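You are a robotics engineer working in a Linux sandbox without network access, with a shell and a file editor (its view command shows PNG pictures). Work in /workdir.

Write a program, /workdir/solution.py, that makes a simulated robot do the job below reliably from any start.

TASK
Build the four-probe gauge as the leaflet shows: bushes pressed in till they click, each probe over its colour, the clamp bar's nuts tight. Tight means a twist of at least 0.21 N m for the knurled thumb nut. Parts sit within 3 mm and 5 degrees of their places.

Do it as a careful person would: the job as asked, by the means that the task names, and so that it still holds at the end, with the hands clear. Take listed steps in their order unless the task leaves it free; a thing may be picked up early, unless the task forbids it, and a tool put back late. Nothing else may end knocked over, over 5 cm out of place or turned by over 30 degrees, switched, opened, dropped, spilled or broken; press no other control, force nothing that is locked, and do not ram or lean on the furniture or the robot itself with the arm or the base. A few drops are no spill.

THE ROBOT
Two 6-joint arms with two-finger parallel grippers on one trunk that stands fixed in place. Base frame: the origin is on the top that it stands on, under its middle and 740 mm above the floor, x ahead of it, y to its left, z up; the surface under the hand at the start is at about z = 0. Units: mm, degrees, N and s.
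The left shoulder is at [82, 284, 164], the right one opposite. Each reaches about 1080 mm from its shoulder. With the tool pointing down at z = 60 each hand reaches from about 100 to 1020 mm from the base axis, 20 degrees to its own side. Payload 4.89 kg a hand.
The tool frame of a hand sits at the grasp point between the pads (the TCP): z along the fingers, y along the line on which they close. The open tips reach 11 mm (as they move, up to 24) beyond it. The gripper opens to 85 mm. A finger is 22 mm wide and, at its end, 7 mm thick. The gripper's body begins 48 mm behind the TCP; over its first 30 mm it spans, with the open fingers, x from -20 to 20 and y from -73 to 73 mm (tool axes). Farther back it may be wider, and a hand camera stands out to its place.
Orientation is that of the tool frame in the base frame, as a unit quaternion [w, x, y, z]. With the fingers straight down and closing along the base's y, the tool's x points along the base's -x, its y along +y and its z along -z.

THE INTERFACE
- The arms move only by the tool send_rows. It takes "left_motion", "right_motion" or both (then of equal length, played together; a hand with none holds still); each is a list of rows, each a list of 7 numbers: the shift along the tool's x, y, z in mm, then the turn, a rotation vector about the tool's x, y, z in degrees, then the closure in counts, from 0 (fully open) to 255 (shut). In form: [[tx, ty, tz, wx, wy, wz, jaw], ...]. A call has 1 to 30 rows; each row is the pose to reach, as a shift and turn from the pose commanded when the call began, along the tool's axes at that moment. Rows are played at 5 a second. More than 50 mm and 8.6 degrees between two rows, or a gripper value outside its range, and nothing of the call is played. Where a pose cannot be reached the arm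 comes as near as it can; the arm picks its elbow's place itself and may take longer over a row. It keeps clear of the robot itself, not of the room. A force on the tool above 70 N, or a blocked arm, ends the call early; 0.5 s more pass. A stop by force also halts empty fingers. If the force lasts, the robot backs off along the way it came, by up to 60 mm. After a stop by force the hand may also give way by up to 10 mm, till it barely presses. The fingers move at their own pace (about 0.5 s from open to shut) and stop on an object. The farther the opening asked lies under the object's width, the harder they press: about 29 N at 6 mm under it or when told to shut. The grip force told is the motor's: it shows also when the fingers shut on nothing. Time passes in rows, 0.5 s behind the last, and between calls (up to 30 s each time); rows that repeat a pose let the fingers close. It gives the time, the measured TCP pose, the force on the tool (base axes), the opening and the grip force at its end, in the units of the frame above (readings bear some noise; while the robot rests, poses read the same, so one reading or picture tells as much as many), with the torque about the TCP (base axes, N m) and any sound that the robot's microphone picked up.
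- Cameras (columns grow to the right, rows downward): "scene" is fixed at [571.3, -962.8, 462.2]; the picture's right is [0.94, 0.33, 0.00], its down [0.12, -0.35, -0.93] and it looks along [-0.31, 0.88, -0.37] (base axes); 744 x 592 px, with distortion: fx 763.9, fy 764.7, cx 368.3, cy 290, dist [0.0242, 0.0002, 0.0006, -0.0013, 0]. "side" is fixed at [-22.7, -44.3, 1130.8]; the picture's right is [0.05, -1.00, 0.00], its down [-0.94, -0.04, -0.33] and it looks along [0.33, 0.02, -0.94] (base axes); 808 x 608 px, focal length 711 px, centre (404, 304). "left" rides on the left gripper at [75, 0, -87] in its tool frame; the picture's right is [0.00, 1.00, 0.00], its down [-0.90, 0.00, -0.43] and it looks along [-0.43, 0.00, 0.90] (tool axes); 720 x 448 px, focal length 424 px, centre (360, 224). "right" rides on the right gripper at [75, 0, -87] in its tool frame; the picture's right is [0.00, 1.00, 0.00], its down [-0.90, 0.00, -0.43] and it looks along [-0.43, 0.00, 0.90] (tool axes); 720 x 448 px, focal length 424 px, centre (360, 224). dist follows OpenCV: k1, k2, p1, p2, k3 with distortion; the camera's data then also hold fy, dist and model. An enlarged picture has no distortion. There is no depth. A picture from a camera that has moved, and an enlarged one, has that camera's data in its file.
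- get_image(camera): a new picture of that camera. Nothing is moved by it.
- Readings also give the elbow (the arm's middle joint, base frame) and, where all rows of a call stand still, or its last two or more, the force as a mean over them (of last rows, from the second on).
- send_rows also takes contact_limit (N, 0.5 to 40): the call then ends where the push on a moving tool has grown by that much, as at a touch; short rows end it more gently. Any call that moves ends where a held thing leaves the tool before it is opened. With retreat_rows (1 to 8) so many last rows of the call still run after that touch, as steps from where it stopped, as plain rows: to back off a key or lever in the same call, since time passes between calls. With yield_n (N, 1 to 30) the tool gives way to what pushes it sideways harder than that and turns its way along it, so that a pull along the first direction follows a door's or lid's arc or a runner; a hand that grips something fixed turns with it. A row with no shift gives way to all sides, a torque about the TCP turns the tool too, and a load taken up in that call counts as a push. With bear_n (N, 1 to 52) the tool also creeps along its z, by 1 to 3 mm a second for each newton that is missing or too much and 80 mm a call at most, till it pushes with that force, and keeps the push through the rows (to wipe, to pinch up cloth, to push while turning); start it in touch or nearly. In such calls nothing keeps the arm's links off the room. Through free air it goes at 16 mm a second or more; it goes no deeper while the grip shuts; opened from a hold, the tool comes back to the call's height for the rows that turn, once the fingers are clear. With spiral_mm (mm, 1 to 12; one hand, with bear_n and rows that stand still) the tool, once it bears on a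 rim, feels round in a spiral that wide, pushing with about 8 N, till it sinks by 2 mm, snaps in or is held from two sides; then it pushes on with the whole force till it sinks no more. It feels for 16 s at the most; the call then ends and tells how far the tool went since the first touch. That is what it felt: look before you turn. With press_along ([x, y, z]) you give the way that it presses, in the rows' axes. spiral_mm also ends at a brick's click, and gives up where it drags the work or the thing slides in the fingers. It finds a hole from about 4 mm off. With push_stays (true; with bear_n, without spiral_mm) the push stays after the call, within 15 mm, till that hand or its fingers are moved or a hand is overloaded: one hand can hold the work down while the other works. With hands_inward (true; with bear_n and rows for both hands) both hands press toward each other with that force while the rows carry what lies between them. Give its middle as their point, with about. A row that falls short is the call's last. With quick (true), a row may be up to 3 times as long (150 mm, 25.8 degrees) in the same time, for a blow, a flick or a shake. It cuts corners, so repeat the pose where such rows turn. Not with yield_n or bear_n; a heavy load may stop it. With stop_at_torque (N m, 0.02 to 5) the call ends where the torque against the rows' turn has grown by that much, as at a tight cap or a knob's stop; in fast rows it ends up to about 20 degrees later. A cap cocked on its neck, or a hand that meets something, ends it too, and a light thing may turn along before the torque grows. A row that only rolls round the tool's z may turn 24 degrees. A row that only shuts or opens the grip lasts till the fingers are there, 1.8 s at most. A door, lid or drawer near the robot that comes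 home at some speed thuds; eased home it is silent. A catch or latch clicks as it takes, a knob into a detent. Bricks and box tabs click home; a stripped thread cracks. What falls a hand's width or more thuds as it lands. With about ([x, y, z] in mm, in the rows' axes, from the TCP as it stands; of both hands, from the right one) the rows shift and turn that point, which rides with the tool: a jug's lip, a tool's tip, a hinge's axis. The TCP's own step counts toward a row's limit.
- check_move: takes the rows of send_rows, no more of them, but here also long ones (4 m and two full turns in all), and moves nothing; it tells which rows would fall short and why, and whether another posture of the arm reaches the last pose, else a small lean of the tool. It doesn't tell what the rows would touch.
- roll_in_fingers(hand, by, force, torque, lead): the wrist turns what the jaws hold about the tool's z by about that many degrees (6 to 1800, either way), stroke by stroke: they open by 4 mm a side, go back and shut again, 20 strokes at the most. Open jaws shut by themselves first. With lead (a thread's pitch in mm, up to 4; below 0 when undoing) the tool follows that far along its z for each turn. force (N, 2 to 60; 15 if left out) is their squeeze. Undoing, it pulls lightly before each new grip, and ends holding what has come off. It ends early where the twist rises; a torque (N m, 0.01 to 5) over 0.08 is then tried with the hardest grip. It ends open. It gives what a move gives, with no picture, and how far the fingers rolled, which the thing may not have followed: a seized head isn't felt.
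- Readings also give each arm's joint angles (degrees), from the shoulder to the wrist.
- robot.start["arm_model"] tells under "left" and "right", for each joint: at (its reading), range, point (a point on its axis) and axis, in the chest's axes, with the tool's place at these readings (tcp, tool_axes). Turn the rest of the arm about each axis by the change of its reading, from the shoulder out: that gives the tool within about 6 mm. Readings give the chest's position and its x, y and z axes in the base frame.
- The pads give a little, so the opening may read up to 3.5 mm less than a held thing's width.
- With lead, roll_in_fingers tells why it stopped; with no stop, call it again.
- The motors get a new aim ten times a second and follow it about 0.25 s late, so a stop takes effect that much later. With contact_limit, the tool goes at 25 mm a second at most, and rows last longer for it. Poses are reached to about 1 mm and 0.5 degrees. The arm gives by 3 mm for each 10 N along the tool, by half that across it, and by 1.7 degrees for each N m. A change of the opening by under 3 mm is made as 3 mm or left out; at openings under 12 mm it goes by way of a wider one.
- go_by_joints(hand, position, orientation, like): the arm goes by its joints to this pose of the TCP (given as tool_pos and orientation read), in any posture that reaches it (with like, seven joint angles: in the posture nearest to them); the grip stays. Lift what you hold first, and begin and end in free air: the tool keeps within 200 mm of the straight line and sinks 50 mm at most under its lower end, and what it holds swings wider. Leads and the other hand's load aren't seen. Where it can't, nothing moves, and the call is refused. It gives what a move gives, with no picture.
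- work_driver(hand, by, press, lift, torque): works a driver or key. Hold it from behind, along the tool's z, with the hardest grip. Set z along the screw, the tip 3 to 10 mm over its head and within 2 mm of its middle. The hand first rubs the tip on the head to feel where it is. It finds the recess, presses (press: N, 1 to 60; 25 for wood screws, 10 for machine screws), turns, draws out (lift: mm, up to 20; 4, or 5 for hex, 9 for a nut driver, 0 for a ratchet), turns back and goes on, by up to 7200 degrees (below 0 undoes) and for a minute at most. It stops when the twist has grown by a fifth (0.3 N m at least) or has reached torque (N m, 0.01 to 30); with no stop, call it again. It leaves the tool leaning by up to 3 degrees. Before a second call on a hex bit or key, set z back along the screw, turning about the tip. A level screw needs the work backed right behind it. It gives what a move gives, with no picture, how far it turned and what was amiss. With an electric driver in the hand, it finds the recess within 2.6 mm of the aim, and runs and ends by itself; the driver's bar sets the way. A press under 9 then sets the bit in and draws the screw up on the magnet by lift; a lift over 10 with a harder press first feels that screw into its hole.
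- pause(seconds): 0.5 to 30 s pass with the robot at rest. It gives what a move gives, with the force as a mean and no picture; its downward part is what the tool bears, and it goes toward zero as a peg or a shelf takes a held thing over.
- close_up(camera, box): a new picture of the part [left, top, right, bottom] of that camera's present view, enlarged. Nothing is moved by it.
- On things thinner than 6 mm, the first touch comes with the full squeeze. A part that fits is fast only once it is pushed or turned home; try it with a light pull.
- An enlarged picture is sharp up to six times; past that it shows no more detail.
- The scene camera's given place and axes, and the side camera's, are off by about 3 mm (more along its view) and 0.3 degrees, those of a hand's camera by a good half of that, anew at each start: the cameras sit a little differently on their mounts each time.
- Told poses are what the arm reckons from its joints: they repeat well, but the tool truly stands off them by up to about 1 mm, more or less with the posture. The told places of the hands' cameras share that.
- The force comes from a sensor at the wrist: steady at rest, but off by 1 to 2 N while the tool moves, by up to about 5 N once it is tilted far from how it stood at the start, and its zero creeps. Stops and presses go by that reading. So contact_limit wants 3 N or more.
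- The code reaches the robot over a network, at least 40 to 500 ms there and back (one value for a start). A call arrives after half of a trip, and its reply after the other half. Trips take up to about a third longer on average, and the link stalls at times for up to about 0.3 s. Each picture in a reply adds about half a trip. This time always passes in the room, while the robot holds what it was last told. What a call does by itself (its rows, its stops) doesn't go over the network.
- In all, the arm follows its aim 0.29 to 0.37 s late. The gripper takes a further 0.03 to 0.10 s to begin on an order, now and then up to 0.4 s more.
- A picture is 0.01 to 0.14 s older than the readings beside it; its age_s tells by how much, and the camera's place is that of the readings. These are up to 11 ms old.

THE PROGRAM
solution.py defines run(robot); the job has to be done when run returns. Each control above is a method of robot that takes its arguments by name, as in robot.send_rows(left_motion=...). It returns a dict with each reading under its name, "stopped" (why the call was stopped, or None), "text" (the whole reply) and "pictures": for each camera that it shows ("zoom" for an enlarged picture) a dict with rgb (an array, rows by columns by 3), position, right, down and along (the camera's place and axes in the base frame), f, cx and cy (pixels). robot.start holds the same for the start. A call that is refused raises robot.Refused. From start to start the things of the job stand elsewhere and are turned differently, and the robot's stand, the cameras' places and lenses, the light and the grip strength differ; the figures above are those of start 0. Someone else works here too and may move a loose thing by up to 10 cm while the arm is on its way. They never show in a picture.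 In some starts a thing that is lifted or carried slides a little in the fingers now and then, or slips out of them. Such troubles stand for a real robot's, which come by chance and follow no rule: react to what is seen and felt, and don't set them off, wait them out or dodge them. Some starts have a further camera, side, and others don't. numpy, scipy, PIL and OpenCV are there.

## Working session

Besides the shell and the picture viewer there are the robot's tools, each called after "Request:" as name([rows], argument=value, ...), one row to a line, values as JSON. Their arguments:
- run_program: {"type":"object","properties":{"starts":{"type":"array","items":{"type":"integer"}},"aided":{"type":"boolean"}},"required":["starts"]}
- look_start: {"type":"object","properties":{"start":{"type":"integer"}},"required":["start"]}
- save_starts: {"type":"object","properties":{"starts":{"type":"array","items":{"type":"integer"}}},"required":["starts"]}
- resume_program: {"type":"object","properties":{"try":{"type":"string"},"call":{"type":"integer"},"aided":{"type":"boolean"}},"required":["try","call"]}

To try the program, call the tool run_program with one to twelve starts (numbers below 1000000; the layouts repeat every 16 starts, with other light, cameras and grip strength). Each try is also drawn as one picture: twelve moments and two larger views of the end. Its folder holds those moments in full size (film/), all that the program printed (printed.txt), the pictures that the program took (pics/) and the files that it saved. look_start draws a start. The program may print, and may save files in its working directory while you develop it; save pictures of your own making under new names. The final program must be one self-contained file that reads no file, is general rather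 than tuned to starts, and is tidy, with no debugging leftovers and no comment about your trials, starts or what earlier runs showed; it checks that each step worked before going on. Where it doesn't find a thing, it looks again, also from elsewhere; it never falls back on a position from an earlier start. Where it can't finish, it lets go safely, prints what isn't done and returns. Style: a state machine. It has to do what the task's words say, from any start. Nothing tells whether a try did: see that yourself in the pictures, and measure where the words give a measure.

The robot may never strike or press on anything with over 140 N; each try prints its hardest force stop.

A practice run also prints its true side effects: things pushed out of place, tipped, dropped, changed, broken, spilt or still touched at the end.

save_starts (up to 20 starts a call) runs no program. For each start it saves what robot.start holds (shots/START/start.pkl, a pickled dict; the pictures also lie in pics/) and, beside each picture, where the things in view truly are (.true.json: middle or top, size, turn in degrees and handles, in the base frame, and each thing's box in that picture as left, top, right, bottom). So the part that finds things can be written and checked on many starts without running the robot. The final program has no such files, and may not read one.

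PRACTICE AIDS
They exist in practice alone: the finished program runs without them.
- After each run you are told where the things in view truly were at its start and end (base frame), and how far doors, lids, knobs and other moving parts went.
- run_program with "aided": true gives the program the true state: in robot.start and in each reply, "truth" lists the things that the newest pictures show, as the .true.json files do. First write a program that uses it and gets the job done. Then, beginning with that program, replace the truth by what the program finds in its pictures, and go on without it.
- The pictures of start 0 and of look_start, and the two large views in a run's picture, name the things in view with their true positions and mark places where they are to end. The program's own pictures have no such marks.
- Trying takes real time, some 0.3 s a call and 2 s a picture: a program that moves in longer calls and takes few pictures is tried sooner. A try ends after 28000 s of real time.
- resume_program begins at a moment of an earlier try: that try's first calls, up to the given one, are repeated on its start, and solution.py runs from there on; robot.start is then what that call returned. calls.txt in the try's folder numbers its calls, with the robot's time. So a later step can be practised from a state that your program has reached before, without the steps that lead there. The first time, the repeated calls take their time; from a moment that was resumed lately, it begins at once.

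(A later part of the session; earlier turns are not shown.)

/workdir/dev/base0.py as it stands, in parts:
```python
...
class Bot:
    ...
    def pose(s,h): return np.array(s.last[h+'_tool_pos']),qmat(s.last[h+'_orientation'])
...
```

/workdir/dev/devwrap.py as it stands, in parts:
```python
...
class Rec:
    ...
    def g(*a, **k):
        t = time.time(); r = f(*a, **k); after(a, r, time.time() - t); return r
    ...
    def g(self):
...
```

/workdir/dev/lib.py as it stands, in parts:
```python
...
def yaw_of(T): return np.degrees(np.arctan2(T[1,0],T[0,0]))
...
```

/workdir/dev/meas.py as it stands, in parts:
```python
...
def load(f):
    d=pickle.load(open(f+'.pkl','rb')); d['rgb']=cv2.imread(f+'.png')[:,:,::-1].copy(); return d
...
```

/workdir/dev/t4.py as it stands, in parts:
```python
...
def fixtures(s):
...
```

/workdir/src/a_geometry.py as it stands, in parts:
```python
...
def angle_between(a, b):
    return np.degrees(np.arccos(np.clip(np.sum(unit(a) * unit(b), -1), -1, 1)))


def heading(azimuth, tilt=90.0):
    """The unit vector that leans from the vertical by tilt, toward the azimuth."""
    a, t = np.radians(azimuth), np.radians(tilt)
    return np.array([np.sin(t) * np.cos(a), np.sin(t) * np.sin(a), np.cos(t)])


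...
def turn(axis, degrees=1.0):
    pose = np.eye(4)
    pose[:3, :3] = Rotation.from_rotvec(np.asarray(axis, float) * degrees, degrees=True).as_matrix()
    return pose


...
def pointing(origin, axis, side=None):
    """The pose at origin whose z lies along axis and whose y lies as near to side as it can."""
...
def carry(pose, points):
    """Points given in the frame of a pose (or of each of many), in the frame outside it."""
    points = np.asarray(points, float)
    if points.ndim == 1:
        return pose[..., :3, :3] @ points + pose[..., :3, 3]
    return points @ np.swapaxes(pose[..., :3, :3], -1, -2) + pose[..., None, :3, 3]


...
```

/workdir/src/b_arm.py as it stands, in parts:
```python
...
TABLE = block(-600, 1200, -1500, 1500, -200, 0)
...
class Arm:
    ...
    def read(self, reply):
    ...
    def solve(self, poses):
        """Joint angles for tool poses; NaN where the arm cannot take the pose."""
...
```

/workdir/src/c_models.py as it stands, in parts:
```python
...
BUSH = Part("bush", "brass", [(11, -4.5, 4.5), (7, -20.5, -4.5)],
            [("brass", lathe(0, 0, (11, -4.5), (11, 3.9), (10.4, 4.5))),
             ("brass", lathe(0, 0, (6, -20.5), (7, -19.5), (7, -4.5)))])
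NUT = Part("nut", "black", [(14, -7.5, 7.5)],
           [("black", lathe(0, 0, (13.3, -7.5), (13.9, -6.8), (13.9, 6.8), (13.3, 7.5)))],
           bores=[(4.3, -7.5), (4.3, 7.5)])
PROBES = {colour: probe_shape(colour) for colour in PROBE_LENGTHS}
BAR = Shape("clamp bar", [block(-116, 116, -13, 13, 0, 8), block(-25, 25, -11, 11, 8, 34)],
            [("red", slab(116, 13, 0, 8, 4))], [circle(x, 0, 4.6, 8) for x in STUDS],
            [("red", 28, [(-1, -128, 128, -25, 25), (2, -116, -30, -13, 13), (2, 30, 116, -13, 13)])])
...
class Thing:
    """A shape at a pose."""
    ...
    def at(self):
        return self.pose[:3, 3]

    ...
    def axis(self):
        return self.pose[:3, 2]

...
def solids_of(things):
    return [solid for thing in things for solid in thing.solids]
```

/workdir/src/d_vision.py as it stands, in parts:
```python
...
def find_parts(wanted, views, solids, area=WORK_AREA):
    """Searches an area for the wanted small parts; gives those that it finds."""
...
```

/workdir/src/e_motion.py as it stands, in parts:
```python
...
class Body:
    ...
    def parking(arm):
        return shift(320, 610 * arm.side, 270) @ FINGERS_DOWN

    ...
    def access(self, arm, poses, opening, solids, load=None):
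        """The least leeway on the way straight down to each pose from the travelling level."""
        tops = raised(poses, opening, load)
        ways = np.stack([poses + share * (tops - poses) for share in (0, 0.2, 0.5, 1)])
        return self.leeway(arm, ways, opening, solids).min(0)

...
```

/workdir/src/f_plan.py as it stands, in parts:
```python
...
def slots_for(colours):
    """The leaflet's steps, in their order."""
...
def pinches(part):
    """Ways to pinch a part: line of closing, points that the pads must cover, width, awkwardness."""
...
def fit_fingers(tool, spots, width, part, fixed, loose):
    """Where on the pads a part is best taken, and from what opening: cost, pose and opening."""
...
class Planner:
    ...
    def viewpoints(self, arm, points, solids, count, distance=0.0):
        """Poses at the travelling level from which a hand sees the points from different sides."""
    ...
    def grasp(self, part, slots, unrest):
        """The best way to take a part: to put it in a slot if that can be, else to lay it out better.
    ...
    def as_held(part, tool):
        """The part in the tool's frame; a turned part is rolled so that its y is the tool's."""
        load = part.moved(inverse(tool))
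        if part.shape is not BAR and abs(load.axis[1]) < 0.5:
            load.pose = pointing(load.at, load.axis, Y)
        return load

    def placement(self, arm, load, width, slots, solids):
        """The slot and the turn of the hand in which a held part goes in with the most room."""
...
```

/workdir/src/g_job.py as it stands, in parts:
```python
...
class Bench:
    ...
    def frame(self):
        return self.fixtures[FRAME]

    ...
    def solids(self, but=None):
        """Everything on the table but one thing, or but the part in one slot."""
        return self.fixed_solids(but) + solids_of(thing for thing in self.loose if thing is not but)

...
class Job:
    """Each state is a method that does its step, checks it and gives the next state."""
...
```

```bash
        bench, part = self.bench, self.part
        if part.shape is BAR:
            views = self.look_round(part.skin[::9], bench.solids(part), 2)
            if not bench.refit(part, views, (5, 5, 2, 2, 2, 3)):
                raise Trouble("the clamp bar is not where it was")
            return State.PICK
        head = part.solids[0].skin()
        views = self.look_round(head, bench.solids(part), 3, 130)
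        for thing in bench.fixtures.values():
            if clearance(thing.solids, head, enough=60) < 50:
                bench.refit(thing, views, (1, 1, 0.5, 0, 0, 0.3), (2, 1.2))
        near = [other for other in bench.loose if other is not part and other.shape is not BAR
                and np.linalg.norm(other.at - part.at) < 65]
        for thing in [part] + near + [part] * bool(near):
            reach = 40 if thing is part else 12
            found = find_parts([thing.shape], views, bench.solids(thing), thing.at[:2] + [[-reach], [reach]])
            if found:
                thing.pose = found[0].pose
            elif thing is part:
                raise Trouble(f"the {part.shape.name} is not where it was")
        return State.PICK

    def pick(self):
        body, bench, part = self.body, self.bench, self.part
        self.grip = grip = self.planner.grasp(part, self.open_slots(part.shape), 0.7 * self.slot.setbacks)
        if not grip:
            raise Trouble(f"the fingers find no room at the {part.shape.name}")
        arm = grip.arm
        body.travel(arm, grip.hover, bench.solids(), grip.opening)
        view = body.look(arm, part.at, None if part.shape is BAR else 100)
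        seen = Thing(part.shape, part.pose)
        if (fit(seen, [view], bench.solids(part), (0.7, 0.7, 0.7, 1, 1, 0), (4, 2, 1), 0.01) < 0.3
                or np.linalg.norm(seen.at - part.at) > 3):
            raise Trouble(f"the {part.shape.name} is not where it was")
        goal = shift(*(seen.at - part.at) * (1, 1, 0)) @ grip.pose
        back = shift(*unit(grip.hover[:3, 3] - grip.pose[:3, 3]) * 24) @ goal
        body.glide(arm, [back], 10)
        if body.creep(arm, goal, 1.5, 6):
            if gap_between(arm.pose, goal)[0] > 3:
                raise Trouble(f"the fingers met something beside the {part.shape.name}")
            body.glide(arm, [lifted(arm.commanded, 1.0)])
        body.set_jaw(arm, grip.width - 8)
        arm.load = self.planner.as_held(seen, arm.pose)
        arm.load.pose = shift(*(grip.load.at - arm.load.at) * Y) @ arm.load.pose
        self.check_grip(arm)
        bench.loose.remove(part)
        if body.creep(arm, lifted(arm.commanded, 40), 4, 25):
            raise Trouble(f"the {part.shape.name} does not come up freely")
        body.rise(arm)
        self.check_grip(arm)
        return State.INSERT if grip.direct else State.LAY_OUT

    def lay_out(self):
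        """Puts the held part down where it can be taken in a better way."""
        body, bench, arm = self.body, self.bench, self.holder()
        rest = self.planner.lay_out(arm, arm.load, self.grip.width, bench.solids())
        if not rest:
            raise Trouble(f"there is no free place for the {arm.load.shape.name}")
        body.travel(arm, lifted(rest.pose, 20), bench.solids())
        self.check_grip(arm)
        body.creep(arm, rest.pose, 1.5, 5)
        self.part = arm.load.moved(arm.pose)
        bench.loose.append(self.part)
        self.let_go(arm)
        return State.EXAMINE

    def insert(self):
        """Brings the held part over its slot, measures both and lowers it in."""
        body, bench, arm = self.body, self.bench, self.holder()
        slots, plan = self.open_slots(arm.load.shape), None

        def tool_at(height, aside=(0, 0)):
            pose = lifted(bench.frame.pose @ plan.seat @ inverse(arm.load.pose), height)
            across = unit(pose[:3, 1] * (1, 1, 0))
            return shift(*aside[0] * np.cross(across, Z) + aside[1] * across) @ pose

        for _ in range(3):
            plan = self.planner.placement(arm, arm.load, self.grip.width, slots, bench.solids())
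            if not plan:
                self.grip.direct = False
                return State.LAY_OUT
            self.slot, slots = plan.slot, [plan.slot]
            above = raised(tool_at(plan.slot.stroke + 14), arm.opening, arm.load)
            if np.all(np.less(gap_between(arm.commanded, above), (6, 5))) and self.views:
                break
            body.travel(arm, above, bench.solids())
            self.check_grip(arm)
            self.views = [body.look(arm, bench.seated(plan.slot).at)]
            self.follow_frame(self.views)
            self.measure_load(arm)
        views, self.views, stroke = self.views, [], plan.slot.stroke
        entered = min(5.0, stroke / 2)
        for aside in SEARCH_PATTERN:
            body.glide(arm, [tool_at(stroke + 10)], 15)
            self.check_grip(arm)
            self.follow_frame(views + [body.look(arm, bench.seated(plan.slot).at)])
            self.measure_load(arm)
            body.glide(arm, [tool_at(stroke + 4, aside)], 5, 2)
            touched = body.creep(arm, tool_at(max(stroke - 10, plan.drop - 2), aside), 1.0, 7)
            if not touched and stroke - 10 > plan.drop:
                body.creep(arm, tool_at(plan.drop - 0.5, aside), 2.0, 9)
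            if stroke - (arm.pose[2, 3] - tool_at(0)[2, 3]) > entered:
                break
            body.glide(arm, [lifted(arm.commanded, 6)], 5)
        else:
            self.grip.direct = arm.load.shape is BAR
            raise Trouble(f"the {plan.slot.name} does not go in")
        for _ in range(3):
            if arm.pose[2, 3] - tool_at(plan.drop)[2, 3] < 2.5:
                break
            body.creep(arm, lifted(arm.commanded, tool_at(plan.drop)[2, 3] - arm.commanded[2, 3]), 1.5, 12)
        self.let_go(arm)
        plan.slot.filled = True
        return State.CONFIRM

    def confirm(self):
        """Looks whether the part that was let go sits in its slot."""
        bench, slot = self.bench, self.slot
        seated, views = bench.seated(slot), []
        arms = sorted(self.body.arms, key=lambda arm: -gap_between(arm.pose, self.body.parking(arm))[0])
        for count in (1, 2):
            views += self.look_round(seated.skin[::3], bench.solids(slot), count, None if slot.shape is BAR else 150, arms=arms)
            self.follow_frame(views)
            if self.sits(slot, views):
                slot.done = slot.shape not in (BUSH, NUT)
                return {BUSH: State.PRESS, NUT: State.TIGHTEN}.get(slot.shape, State.CHOOSE)
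        slot.filled = False
        raise Trouble(f"the {slot.name} is not in its place")

    def press(self):
        """Presses a bush home with the shut fingers."""
        body, bench, slot = self.body, self.bench, self.slot
        top = carry(bench.frame.pose, (slot.seat[0, 3], 0, BUSH_TOP))
        arm, home = self.planner.upright(top, 0, bench.solids(slot))
        body.travel(arm, lifted(home, 7), bench.solids(), 0)
        body.sounds.clear()
        for force in (PRESS_FORCE, 40):
            body.creep(arm, lifted(home, -18), 1.0, force)
            body.glide(arm, [lifted(home, 7)], 5)
            if any("snap" in sound or "click" in sound for sound in body.sounds):
                break
        else:
            body.creep(arm, lifted(home, -4), 0.5, 4)
            if arm.pose[2, 3] > home[2, 3] + 0.7:
                raise Trouble(f"the {slot.name} did not click")
        slot.seat[2, 3], slot.done = BEAM_TOP + BUSH.top, True
        body.rise(arm)
        return State.CHOOSE

    def tighten(self):
        """Runs a nut down its stud till the twist is reached."""
        body, bench, slot = self.body, self.bench, self.slot
        nut, opening = bench.seated(slot), 40
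        arm, pose = self.planner.upright(nut.at - 4.5 * Z, opening, bench.solids(slot), 60)
        body.travel(arm, lifted(pose, 20), bench.solids(), opening)
        if body.creep(arm, pose, 2.0, 6):
            raise Trouble(f"the fingers met something beside the {slot.name}")
        lowest = bench.frame.at[2] + BAR_TOP + NUT.top
        for _ in range(6):
            height = arm.pose[2, 3]
            reply = body.call("roll_in_fingers", hand=arm.name, by=1800, torque=NUT_TORQUE, lead=THREAD_PITCH)
            arm.commanded, arm.jaw = arm.pose, arm.opening
            slot.seat[2, 3] = max(slot.seat[2, 3] + arm.pose[2, 3] - height, lowest)
            if "rose to the torque" in reply["text"] or slot.seat[2, 3] <= lowest and arm.pose[2, 3] < pose[2, 3] - 13:
                break
        body.rise(arm)
        slot.seat[2, 3] = BAR_TOP + NUT.top
        if "rose to the torque" not in reply["text"]:
            raise Trouble(f"the {slot.name} did not come tight")
        slot.done = True
        return State.CHOOSE

    def inspect(self):
        """Looks the finished gauge over."""
        bench = self.bench
        heads = carry(bench.frame.pose, [(x, y, 85) for x in HOLES for y in (-10, 10)])
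        views = self.look_round(heads, bench.solids(), 3, 190)
        self.follow_frame(views)
        for slot in bench.slots:
            if not self.sits(slot, views):
                print(f"not seen in its place: {slot.name}")
        return State.FINISH

    def recover(self):
        """Frees the hands, keeping a part that is still held, and starts from a fresh look."""
        body = self.body
        for arm in body.arms:
            if arm.load and abs(arm.opening - self.grip.width + 1) > 3:
                arm.load = None
            top = raised(arm.commanded, arm.opening, arm.load)
            if top[2, 3] > arm.commanded[2, 3] + 2:
                if not arm.load and arm.jaw < arm.opening - 3:
                    body.set_jaw(arm, arm.opening + 5)
                if body.creep(arm, top, 5, 25) and arm.load:
                    self.let_go(arm)
        return State.SURVEY

    def finish(self):
        """Tells what is not done, puts down what is held and takes the hands away."""
        undone = [slot.name for slot in self.bench.slots if not slot.done] if self.bench.slots else ["everything"]
        print("not done: " + ", ".join(undone) if undone else "the gauge is built")
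        if self.holder():
            self.lay_out()
        for arm in sorted(self.body.arms, key=lambda arm: arm.pose[2, 3]):
            self.body.park(arm, self.bench.solids())


def run(robot):
    Job(robot).run()
E
cat > dev/devwrap.py <<'E'


# ================= development wrapper =================
import pickle, time, os, sys
np.set_printoptions(precision=2, suppress=True, linewidth=200)
DEV = dict(calls=[], t0=time.time(), states=0, truth=[], fits=0)
LOG = open('log.txt', 'w', buffering=1)
def log(*a): print(f"[{len(DEV['calls'])+DEV.get('base',0):4d} {time.time()-DEV['t0']:5.0f}s]", *a, file=LOG)
def _named():
    d = {n: globals()[n] for n in ('BUSH', 'NUT', 'BAR', 'FRAME', 'BUSH_BOARD', 'BAR_BOARD', 'LEAFLET')}
    d.update({'P' + c: p for c, p in PROBES.items()})
    d.update({n: globals()[n] for n in ('Job', 'Body', 'Bench', 'Planner', 'Arm', 'Slot', 'Thing', 'View', 'Solid', 'State')})
    return d
class _P(pickle.Pickler):
    def persistent_id(self, o):
        if isinstance(o, Rec): return 'robot'
        if isinstance(o, (Shape, type)):
            for n, v in _named().items():
                if v is o: return n
class _U(pickle.Unpickler):
    def persistent_load(self, n): return self.robot if n == 'robot' else _named()[n]
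def _vget(self):
    d = dict(self.__dict__); d['maps'] = {}; d['rgb'] = d['rgb'].astype(np.float16); return d
def _vset(self, d): self.__dict__.update(d); self.rgb = self.rgb.astype(np.float32)
View.__getstate__, View.__setstate__ = _vget, _vset
def load_job(f, robot):
    u = _U(open(f, 'rb')); u.robot = robot; return u.load()
class Rec:
    def __init__(self, robot): self.r, self.start, self.Refused = robot, robot.start, robot.Refused
    def __getattr__(self, name):
        def f(**kw):
            r = getattr(self.r, name)(**kw)
            keep = {k: v for k, v in r.items() if k != 'pictures'}
            keep['pictures'] = {c: dict(p, rgb=cv2.imencode('.png', np.ascontiguousarray(p['rgb']))[1]) for c, p in (r.get('pictures') or {}).items()}
            DEV['calls'].append(name)
            with open('calls.pkl', 'ab') as o: pickle.dump((name, kw, keep), o)
            if r.get('truth') and r.get('pictures'): DEV['truth'] = r['truth']
            if name not in ('get_image', 'close_up'):
                h = kw.get('hand') or ('left' if 'left_motion' in kw else 'right')
                o = {k: v for k, v in kw.items() if not k.endswith('motion')}
                if o or r['stopped'] or r.get('heard') or VERBOSE:
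                    log('   ', name, h, o, r[h + '_tool_pos'], 'F', r[h + '_wrist_force'], 'gap', r[h + '_finger_gap'], r[h + '_finger_force'], 'STOP ' + r['stopped'][:150] if r['stopped'] else '', 'HEARD ' + str(r.get('heard')) if r.get('heard') else '')
                if name == 'roll_in_fingers': log('      ', r['text'][:330].replace('\n', ' '))
            for k in r:
                if 'leant' in k and k not in DEV: DEV[k] = 1; log('!!!', k)
            return r
        return f
VERBOSE = False
NAMES = {'bush': 'brass guide bush', 'nut': 'knurled thumb nut', 'clamp bar': 'red clamp bar', 'frame': 'gauge frame', 'bar board': 'clamp bar board'}
def vs_truth(th):
    sh = th.shape; c = carry(th.pose, (sh.skin.min(0) + sh.skin.max(0)) / 2); name = NAMES.get(sh.name, sh.name.replace('probe', 'gauge probe'))
    t = min([t for t in DEV['truth'] if t['name'] == name], key=lambda t: np.linalg.norm(c - t['centre']), default=None)
    s = f"{sh.name} {th.at.round(1)} tilt {angle_between(th.axis, Z):.0f}"
    return s + (f" (err {(c - t['centre']).round(1)} true tilt {t['tilt']})" if t else '')
def _wrap(owner, name, after):
    f = getattr(owner, name)
    def g(*a, **k):
        t = time.time(); r = f(*a, **k); after(a, r, time.time() - t); return r
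    setattr(owner, name, g)
_fit = fit
def fit(thing, views, solids, doubt, *a, **k):
    p = thing.pose; r = _fit(thing, views, solids, doubt, *a, **k)
    DEV['last'] = (thing, r)
    if sys._getframe(1).f_code.co_name in ('refit', 'pick', 'sits', 'calibrate'):
        log('      fit', sys._getframe(1).f_code.co_name, f'q {r:.2f} moved', (thing.at - p[:3, 3]).round(1), f'{gap_between(p, thing.pose)[1]:.1f}deg', vs_truth(thing))
    if sys._getframe(1).f_code.co_name == 'measure_load': DEV.setdefault('loadq', []).append(round(float(r), 2))
    return r
_fp = fit_part
def fit_part(*a):
    r = _fp(*a)
    if r[1] and r[0] > 0.25: log(f'      part {r[0]:.2f}', vs_truth(r[1]))
    return r
def _g(a, r, t):
    log(f'      grasp {t:.1f}s', r and f"{r.arm.name} cost {r.cost:.1f} direct {r.direct} w {r.width:.1f} open {r.opening:.1f} tilt {angle_between(r.pose[:3,2],-Z):.0f} lean {angle_between(r.load.axis,-Z):.0f} camside {r.load.axis[0]<0} at {r.load.at} tcp {r.pose[:3,3]}")
_wrap(Planner, 'grasp', _g)
def _m(a, r, t):
    L = a[1].load; log('      load', L.at, 'axis', L.axis, f'lean {angle_between(L.axis,-Z):.1f}', DEV.pop('loadq', ''), vs_truth(L.moved(a[1].pose)))
_wrap(Job, 'measure_load', _m)
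def _state(name):
    f = getattr(Job, name)
    def g(self):
        n = len(DEV['calls']) + DEV.get('base', 0)
        log('STATE', name, self.slot and self.slot.name)
        if name not in ('choose',) and not DEV.get('replay'):
            with open(f'state_{n:04d}_{name}.pkl', 'wb') as o: _P(o).dump(self)
        try: r = f(self)
        except Trouble as e: log('TROUBLE', e); raise
        if name == 'calibrate': log('mounts', [a.mount[:3, 3] for a in self.body.arms], [s.name for s in self.bench.slots[4:8]])
        if STOP and STOP(self, name, r): return None
        return r
    setattr(Job, name, g)
for _s in State: _state(_s.name.lower())
STOP = RESUME = None
def run(robot):
    rec = Rec(robot)
    pickle.dump({k: v for k, v in robot.start.items()}, open('start.pkl', 'wb'))
    if RESUME:
        job = load_job(RESUME, rec); n, name = os.path.basename(RESUME)[6:-4].split('_', 1); DEV['base'] = int(n)
        job.run(State[name.upper()])
    else:
        job = Job(rec); job.run()
    print(f"calls {len(DEV['calls'])}, setbacks {job.setbacks}, real {time.time()-DEV['t0']:.0f}s")
E
cat > build.sh <<'E'
#!/bin/bash
# build.sh final | dev ["extra python"]
cd /workdir
python3 - "$@" <<'P'
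import glob,sys
s='\n\n\n'.join(open(f).read().strip('\n') for f in sorted(glob.glob('src/*.py')))+'\n'
if sys.argv[1]=='dev': s+=open('dev/devwrap.py').read()+'\n'+'\n'.join(sys.argv[2:])+'\n'
compile(s,'solution.py','exec'); open('solution.py','w').write(s); print(len(s.splitlines()),'lines')
P
E
chmod +x build.sh; ./build.sh dev "STOP=lambda job,name,r: name=='press'"; python3 -m pyflakes solution.py 2>&1 | head
```

```text
1911 lines
python3.13: No module named pyflakes
```

```bash
cd /workdir; cat > dev/t7.py <<'E'
__name__='x'
exec(open('/workdir/dev/t4.py').read())
class Fake:
    def __init__(s,st): s.start=st
for s in map(int,sys.argv[1:]):
    views,truth,arms,things=fixtures(s); job=Job(Fake(pickle.load(open(f'shots/{s}/start.pkl','rb')))); b=job.bench
    for a in job.body.arms: a.pose=a.commanded=job.body.parking(a); a.angles=a.solve(a.pose)
    b.fixtures={t.shape:t for t in things if t.shape is not BAR}; b.slots=slots_for(list(PROBES))
    for t in b.fixtures.values(): t.pose[2,3]=0
    things[1].pose[2,3]=20
    b.loose=[things[1]]+find_parts(list(PROBES.values())+[BUSH]*4+[NUT]*2,views,solids_of(things))
    for a in job.body.arms:
        print(s,a.name,len(job.planner.viewpoints(a,carry(b.frame.pose,[(0,0,60)]),b.solids(),4,270)),end=' ')
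    print()
    for slot in b.slots:
        part=next((p for p in b.loose if p.shape is slot.shape),None)
        if part:
            t0=time.time(); g=job.planner.grasp(part,[slot],0)
            print(f'   {part.shape.name:12s} {part.at.round()} tilt {angle_between(part.axis,Z):3.0f} {time.time()-t0:.1f}s',g and f"{g.arm.name} cost {g.cost:.1f} direct {g.direct} w {g.width:.0f} open {g.opening:.0f} tilt {angle_between(g.pose[:3,2],-Z):.0f} lean {angle_between(g.load.axis,-Z):.0f} cam {g.load.axis[0]<0} {g.load.at}")
            b.loose.remove(part)
        slot.filled=slot.done=True
        if slot.shape is BUSH: slot.seat[2,3]=76.5
E
export OMP_NUM_THREADS=1 OPENBLAS_NUM_THREADS=1; (python3 dev/t7.py 0 1 > /tmp/a.txt 2>&1 &  python3 dev/t7.py 13 3 > /tmp/b.txt 2>&1; wait); cat /tmp/a.txt /tmp/b.txt
```

```text
0 left 4 0 right 4 
   bush         [327. 360.  14.] tilt  75 1.6s left cost 5.1 direct False w 22 open 35 tilt 0 lean 75 cam True [ 0.    0.   18.89]
   bush         [304. 116.  27.] tilt   6 3.2s left cost 0.6 direct True w 22 open 35 tilt 12 lean 9 cam True [ 4.    0.   16.89]
   bush         [354.  56.   8.] tilt  98 2.0s left cost 5.9 direct False w 22 open 35 tilt 20 lean 118 cam True [ 4.    0.   18.89]
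   bush         [397. 174.  29.] tilt   2 2.6s left cost 2.9 direct True w 22 open 35 tilt 20 lean 22 cam True [-8.   -0.   21.89]
   red probe    [395. 153.  19.] tilt  78 1.1s None
   yellow probe [363. 253.  79.] tilt   3 2.6s left cost 0.2 direct True w 18 open 31 tilt 0 lean 3 cam False [-0.05  0.   17.07]
   green probe  [242. 176.  18.] tilt  87 2.5s left cost 7.2 direct False w 69 open 82 tilt 0 lean 87 cam True [  4.   -24.97   7.92]
   blue probe   [363. 205.  74.] tilt   3 2.2s left cost 0.2 direct True w 18 open 31 tilt 0 lean 3 cam True [ 0.04 -0.   17.07]
   clamp bar    [ 355. -376.   20.] tilt   0 0.1s right cost 0.1 direct True w 50 open 63 tilt 0 lean 0 cam False [ 0.    0.   36.62]
   nut          [ 245. -271.   17.] tilt   1 0.9s right cost 1.2 direct True w 28 open 41 tilt 10 lean 9 cam False [-4.   0.  17.5]
   nut          [ 274. -447.   15.] tilt   3 0.6s right cost 1.7 direct True w 28 open 41 tilt 10 lean 13 cam True [ 8.  -0.  18.5]
1 left 4 1 right 4 
   bush         [454.  39.  10.] tilt  76 0.5s None
   bush         [326. 239.  29.] tilt   1 0.8s left cost 0.2 direct True w 22 open 35 tilt 10 lean 9 cam False [ 0.    0.   16.89]
   bush         [257.  78.  29.] tilt   1 2.0s left cost 0.1 direct True w 22 open 35 tilt 1 lean 0 cam False [ 0.    0.   16.89]
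   bush         [240. 261.  29.] tilt  15 0.7s left cost 0.3 direct True w 22 open 35 tilt 10 lean 5 cam True [-4.    0.   16.89]
   red probe    [399. 205.  19.] tilt  76 2.5s left cost 12.3 direct False w 8 open 21 tilt 23 lean 75 cam False [25.86  0.   17.35]
   yellow probe [361. 249.  80.] tilt   1 2.5s left cost 0.2 direct True w 18 open 31 tilt 0 lean 1 cam False [-0.02  0.   17.07]
   green probe  [212. 147.  10.] tilt  97 1.1s left cost 6.4 direct False w 18 open 31 tilt 12 lean 97 cam False [-0.99 -0.   19.95]
   blue probe   [362. 201.  72.] tilt   2 2.2s left cost 0.2 direct True w 18 open 31 tilt 0 lean 2 cam True [ 0.03  0.   17.07]
   clamp bar    [ 361. -397.   20.] tilt   0 0.1s right cost 0.1 direct True w 50 open 63 tilt 0 lean 0 cam False [ 0.    0.   36.62]
   nut          [ 232. -305.   12.] tilt  46 0.9s right cost 7.0 direct False w 28 open 41 tilt 13 lean 56 cam False [-4.  -0.  20.5]
   nut          [ 410. -426.   13.] tilt  50 0.2s right cost 1.2 direct True w 28 open 41 tilt 30 lean 20 cam True [-0.   0.  16.5]
13 left 4 13 right 4 
   bush         [396. 243.  29.] tilt   1 1.1s left cost 0.1 direct True w 22 open 35 tilt 0 lean 1 cam False [-0.   -0.   16.89]
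   bush         [277.  34.   8.] tilt  89 0.7s left cost 5.1 direct False w 22 open 35 tilt 0 lean 89 cam False [ 0.    0.   18.89]
   bush         [424. 121.  10.] tilt  76 0.8s left cost 5.1 direct False w 22 open 35 tilt 0 lean 76 cam True [-0.    0.   18.89]
   bush         [313.  93.  27.] tilt   7 2.2s left cost 0.3 direct True w 22 open 35 tilt 6 lean 4 cam False [ 0.    0.   16.89]
   red probe    [232. 182.  17.] tilt  86 1.9s left cost 8.9 direct False w 18 open 23 tilt 12 lean 86 cam False [-5.    0.   20.14]
   yellow probe [355. 249.  79.] tilt   2 1.9s left cost 0.2 direct True w 18 open 31 tilt 0 lean 2 cam False [-0.03 -0.   17.07]
   green probe  [228.  86.  15.] tilt  89 1.5s left cost 5.8 direct False w 18 open 31 tilt 16 lean 79 cam True [ 0.98  0.   19.26]
   blue probe   [356. 201.  72.] tilt   2 1.8s left cost 0.2 direct True w 18 open 31 tilt 0 lean 2 cam True [ 0.04 -0.   17.07]
   clamp bar    [ 370. -351.   20.] tilt   0 0.1s right cost 0.1 direct True w 50 open 63 tilt 0 lean 0 cam False [ 0.    0.   36.62]
   nut          [ 317. -429.   15.] tilt   6 0.7s right cost 1.0 direct True w 28 open 41 tilt 0 lean 6 cam False [ 0.  -0.  17.5]
   nut          [ 231. -252.   15.] tilt   3 1.2s right cost 1.6 direct True w 28 open 41 tilt 10 lean 8 cam True [ 8.   0.  18.5]
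3 left 4 3 right 4 
   bush         [411. 291.  20.] tilt   1 2.1s left cost 0.1 direct True w 22 open 35 tilt 0 lean 1 cam False [-0.    0.   16.89]
   bush         [294. 280.  28.] tilt   1 1.2s left cost 0.1 direct True w 22 open 35 tilt 1 lean 1 cam False [ 0.    0.   16.89]
   bush         [240.  87.  28.] tilt   1 1.7s left cost 0.2 direct True w 22 open 35 tilt 0 lean 1 cam False [ 4.    0.   16.89]
   bush         [334.   8.  -1.] tilt 175 6.0s left cost 9.0 direct False w 14 open 27 tilt 11 lean 168 cam False [-4.99  0.   31.84]
   red probe    [262. 305.  10.] tilt  81 0.5s left cost 5.7 direct True w 18 open 26 tilt 23 lean 61 cam True [-3.12  0.   22.55]
   yellow probe [333. 262.  78.] tilt   1 2.4s left cost 0.2 direct True w 18 open 31 tilt 0 lean 1 cam True [ 0.01 -0.   17.07]
   green probe  [284. 152.  17.] tilt  87 1.8s left cost 7.7 direct False w 69 open 82 tilt 0 lean 87 cam True [ -4.   -24.96   8.68]
   blue probe   [334. 214.  72.] tilt   2 1.5s left cost 0.2 direct True w 18 open 31 tilt 0 lean 2 cam True [ 0.03  0.   17.07]
   clamp bar    [ 363. -399.   20.] tilt   0 0.0s right cost 0.1 direct True w 50 open 63 tilt 0 lean 0 cam False [ 0.    0.   36.62]
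   nut          [ 262. -261.   15.] tilt   0 1.0s right cost 1.2 direct True w 28 open 41 tilt 0 lean 0 cam True [ 0.  -0.  17.5]
   nut          [ 268. -333.   16.] tilt   3 0.5s right cost 1.5 direct True w 28 open 41 tilt 10 lean 13 cam True [ 8.   0.  18.5]
```

```bash
cd /workdir; cat > dev/t8.py <<'E'
import sys; S=int(sys.argv[1]); sys.argv=sys.argv[:1]
exec(open('/workdir/dev/t7.py').read().split('for s in map')[0])
s=S
views,truth,arms,things=fixtures(s); job=Job(Fake(pickle.load(open(f'shots/{s}/start.pkl','rb')))); b=job.bench
for a in job.body.arms: a.pose=a.commanded=job.body.parking(a); a.angles=a.solve(a.pose)
b.fixtures={t.shape:t for t in things if t.shape is not BAR}; b.slots=slots_for(list(PROBES))
for t in b.fixtures.values(): t.pose[2,3]=0
arm=job.body.arms[0]
for az in (0,90,180,270):
  part=Thing(BUSH,pointing((300,330,11),heading(az,88)))
  for across,spots,width,awk in pinches(part):
    if awk or abs(across[2])>0.01: continue
    for pitch in (-50,-40,-30,30,40,50):
        tool=pointing(spots.mean(0),across[2]*across-Z,across)@turn(Y,pitch); lean=angle_between(tool[:3,2],-part.axis)
        if lean>66: continue
        f=fit_fingers(tool,spots,width,part,[TABLE],[]); load=job.planner.as_held(part,f[1])
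        pl=job.planner.placement(arm,load,width,b.slots[:1],b.solids())
        print(az,pitch,round(lean),round(f[0],2),load.at,'access',job.body.access(arm,f[1][None],f[2],[],load),pl and (round(pl.cost,2),pl.drop))
for s in range(16):
    v,t,a,th=fixtures(s); print(s,th[-1].at,round(yaw_of(th[-1].pose)),end=';')
E
python3 dev/t8.py 13
```

```text
0 30 58 0.2 [-4.    0.   17.89] access [16.] None
0 40 48 0.24 [-4.    0.   17.89] access [16.] None
0 50 38 0.29 [-4.    0.   17.89] access [16.] None
0 -50 38 0.29 [ 4.    0.   17.89] access [-inf] None
0 -40 48 0.24 [ 4.    0.   17.89] access [-inf] None
0 -30 58 0.2 [ 4.    0.   17.89] access [-inf] None
90 30 58 0.2 [-4.    0.   17.89] access [-inf] None
90 40 48 0.24 [-4.    0.   17.89] access [-11.25] None
90 50 38 0.29 [-4.    0.   17.89] access [-16.14] None
90 -50 38 0.29 [ 4.    0.   17.89] access [-16.16] None
90 -40 48 0.24 [ 4.    0.   17.89] access [-11.25] None
90 -30 58 0.2 [ 4.    0.   17.89] access [-inf] None
180 30 58 0.2 [-4.    0.   17.89] access [-inf] None
180 40 48 0.24 [-4.    0.   17.89] access [-inf] None
180 50 38 0.29 [-4.    0.   17.89] access [-inf] None
180 -50 38 0.29 [ 4.    0.   17.89] access [-inf] None
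180 -40 48 0.24 [ 4.    0.   17.89] access [-inf] None
180 -30 58 0.2 [ 4.    0.   17.89] access [-inf] None
270 30 58 0.2 [-4.    0.   17.89] access [16.] None
270 40 48 0.24 [-4.    0.   17.89] access [16.] None
270 50 38 0.29 [-4.    0.   17.89] access [16.] None
270 -50 38 0.29 [ 4.    0.   17.89] access [-4.43] None
270 -40 48 0.24 [ 4.    0.   17.89] access [16.] None
270 -30 58 0.2 [ 4.    0.   17.89] access [16.] None
0 [ 548.43 -125.01   -0.91] -83;1 [572.33 -64.69   3.56] -86;2 [558.6  -72.41   1.61] -95;3 [572.94 -69.77   1.55] -93;4 [747.81 275.71   0.35] -91;5 [527.18 -83.52   3.02] -88;6 [600.63  28.41   3.22] -85;7 [ 554.89 -185.15   -1.44] -85;8 [607.12 -73.52  -0.96] -94;9 [568.97 -91.05   0.28] -88;10 [ 573.56 -108.67    3.48] -94;11 [540.32 -99.85   0.78] -88;12 [528.92 -65.07   0.1 ] -90;13 [586.43  -2.14   1.45] -90;14 [ 564.11 -140.34    1.87] -96;15 [ 562.34 -147.24    0.89] -86;
```

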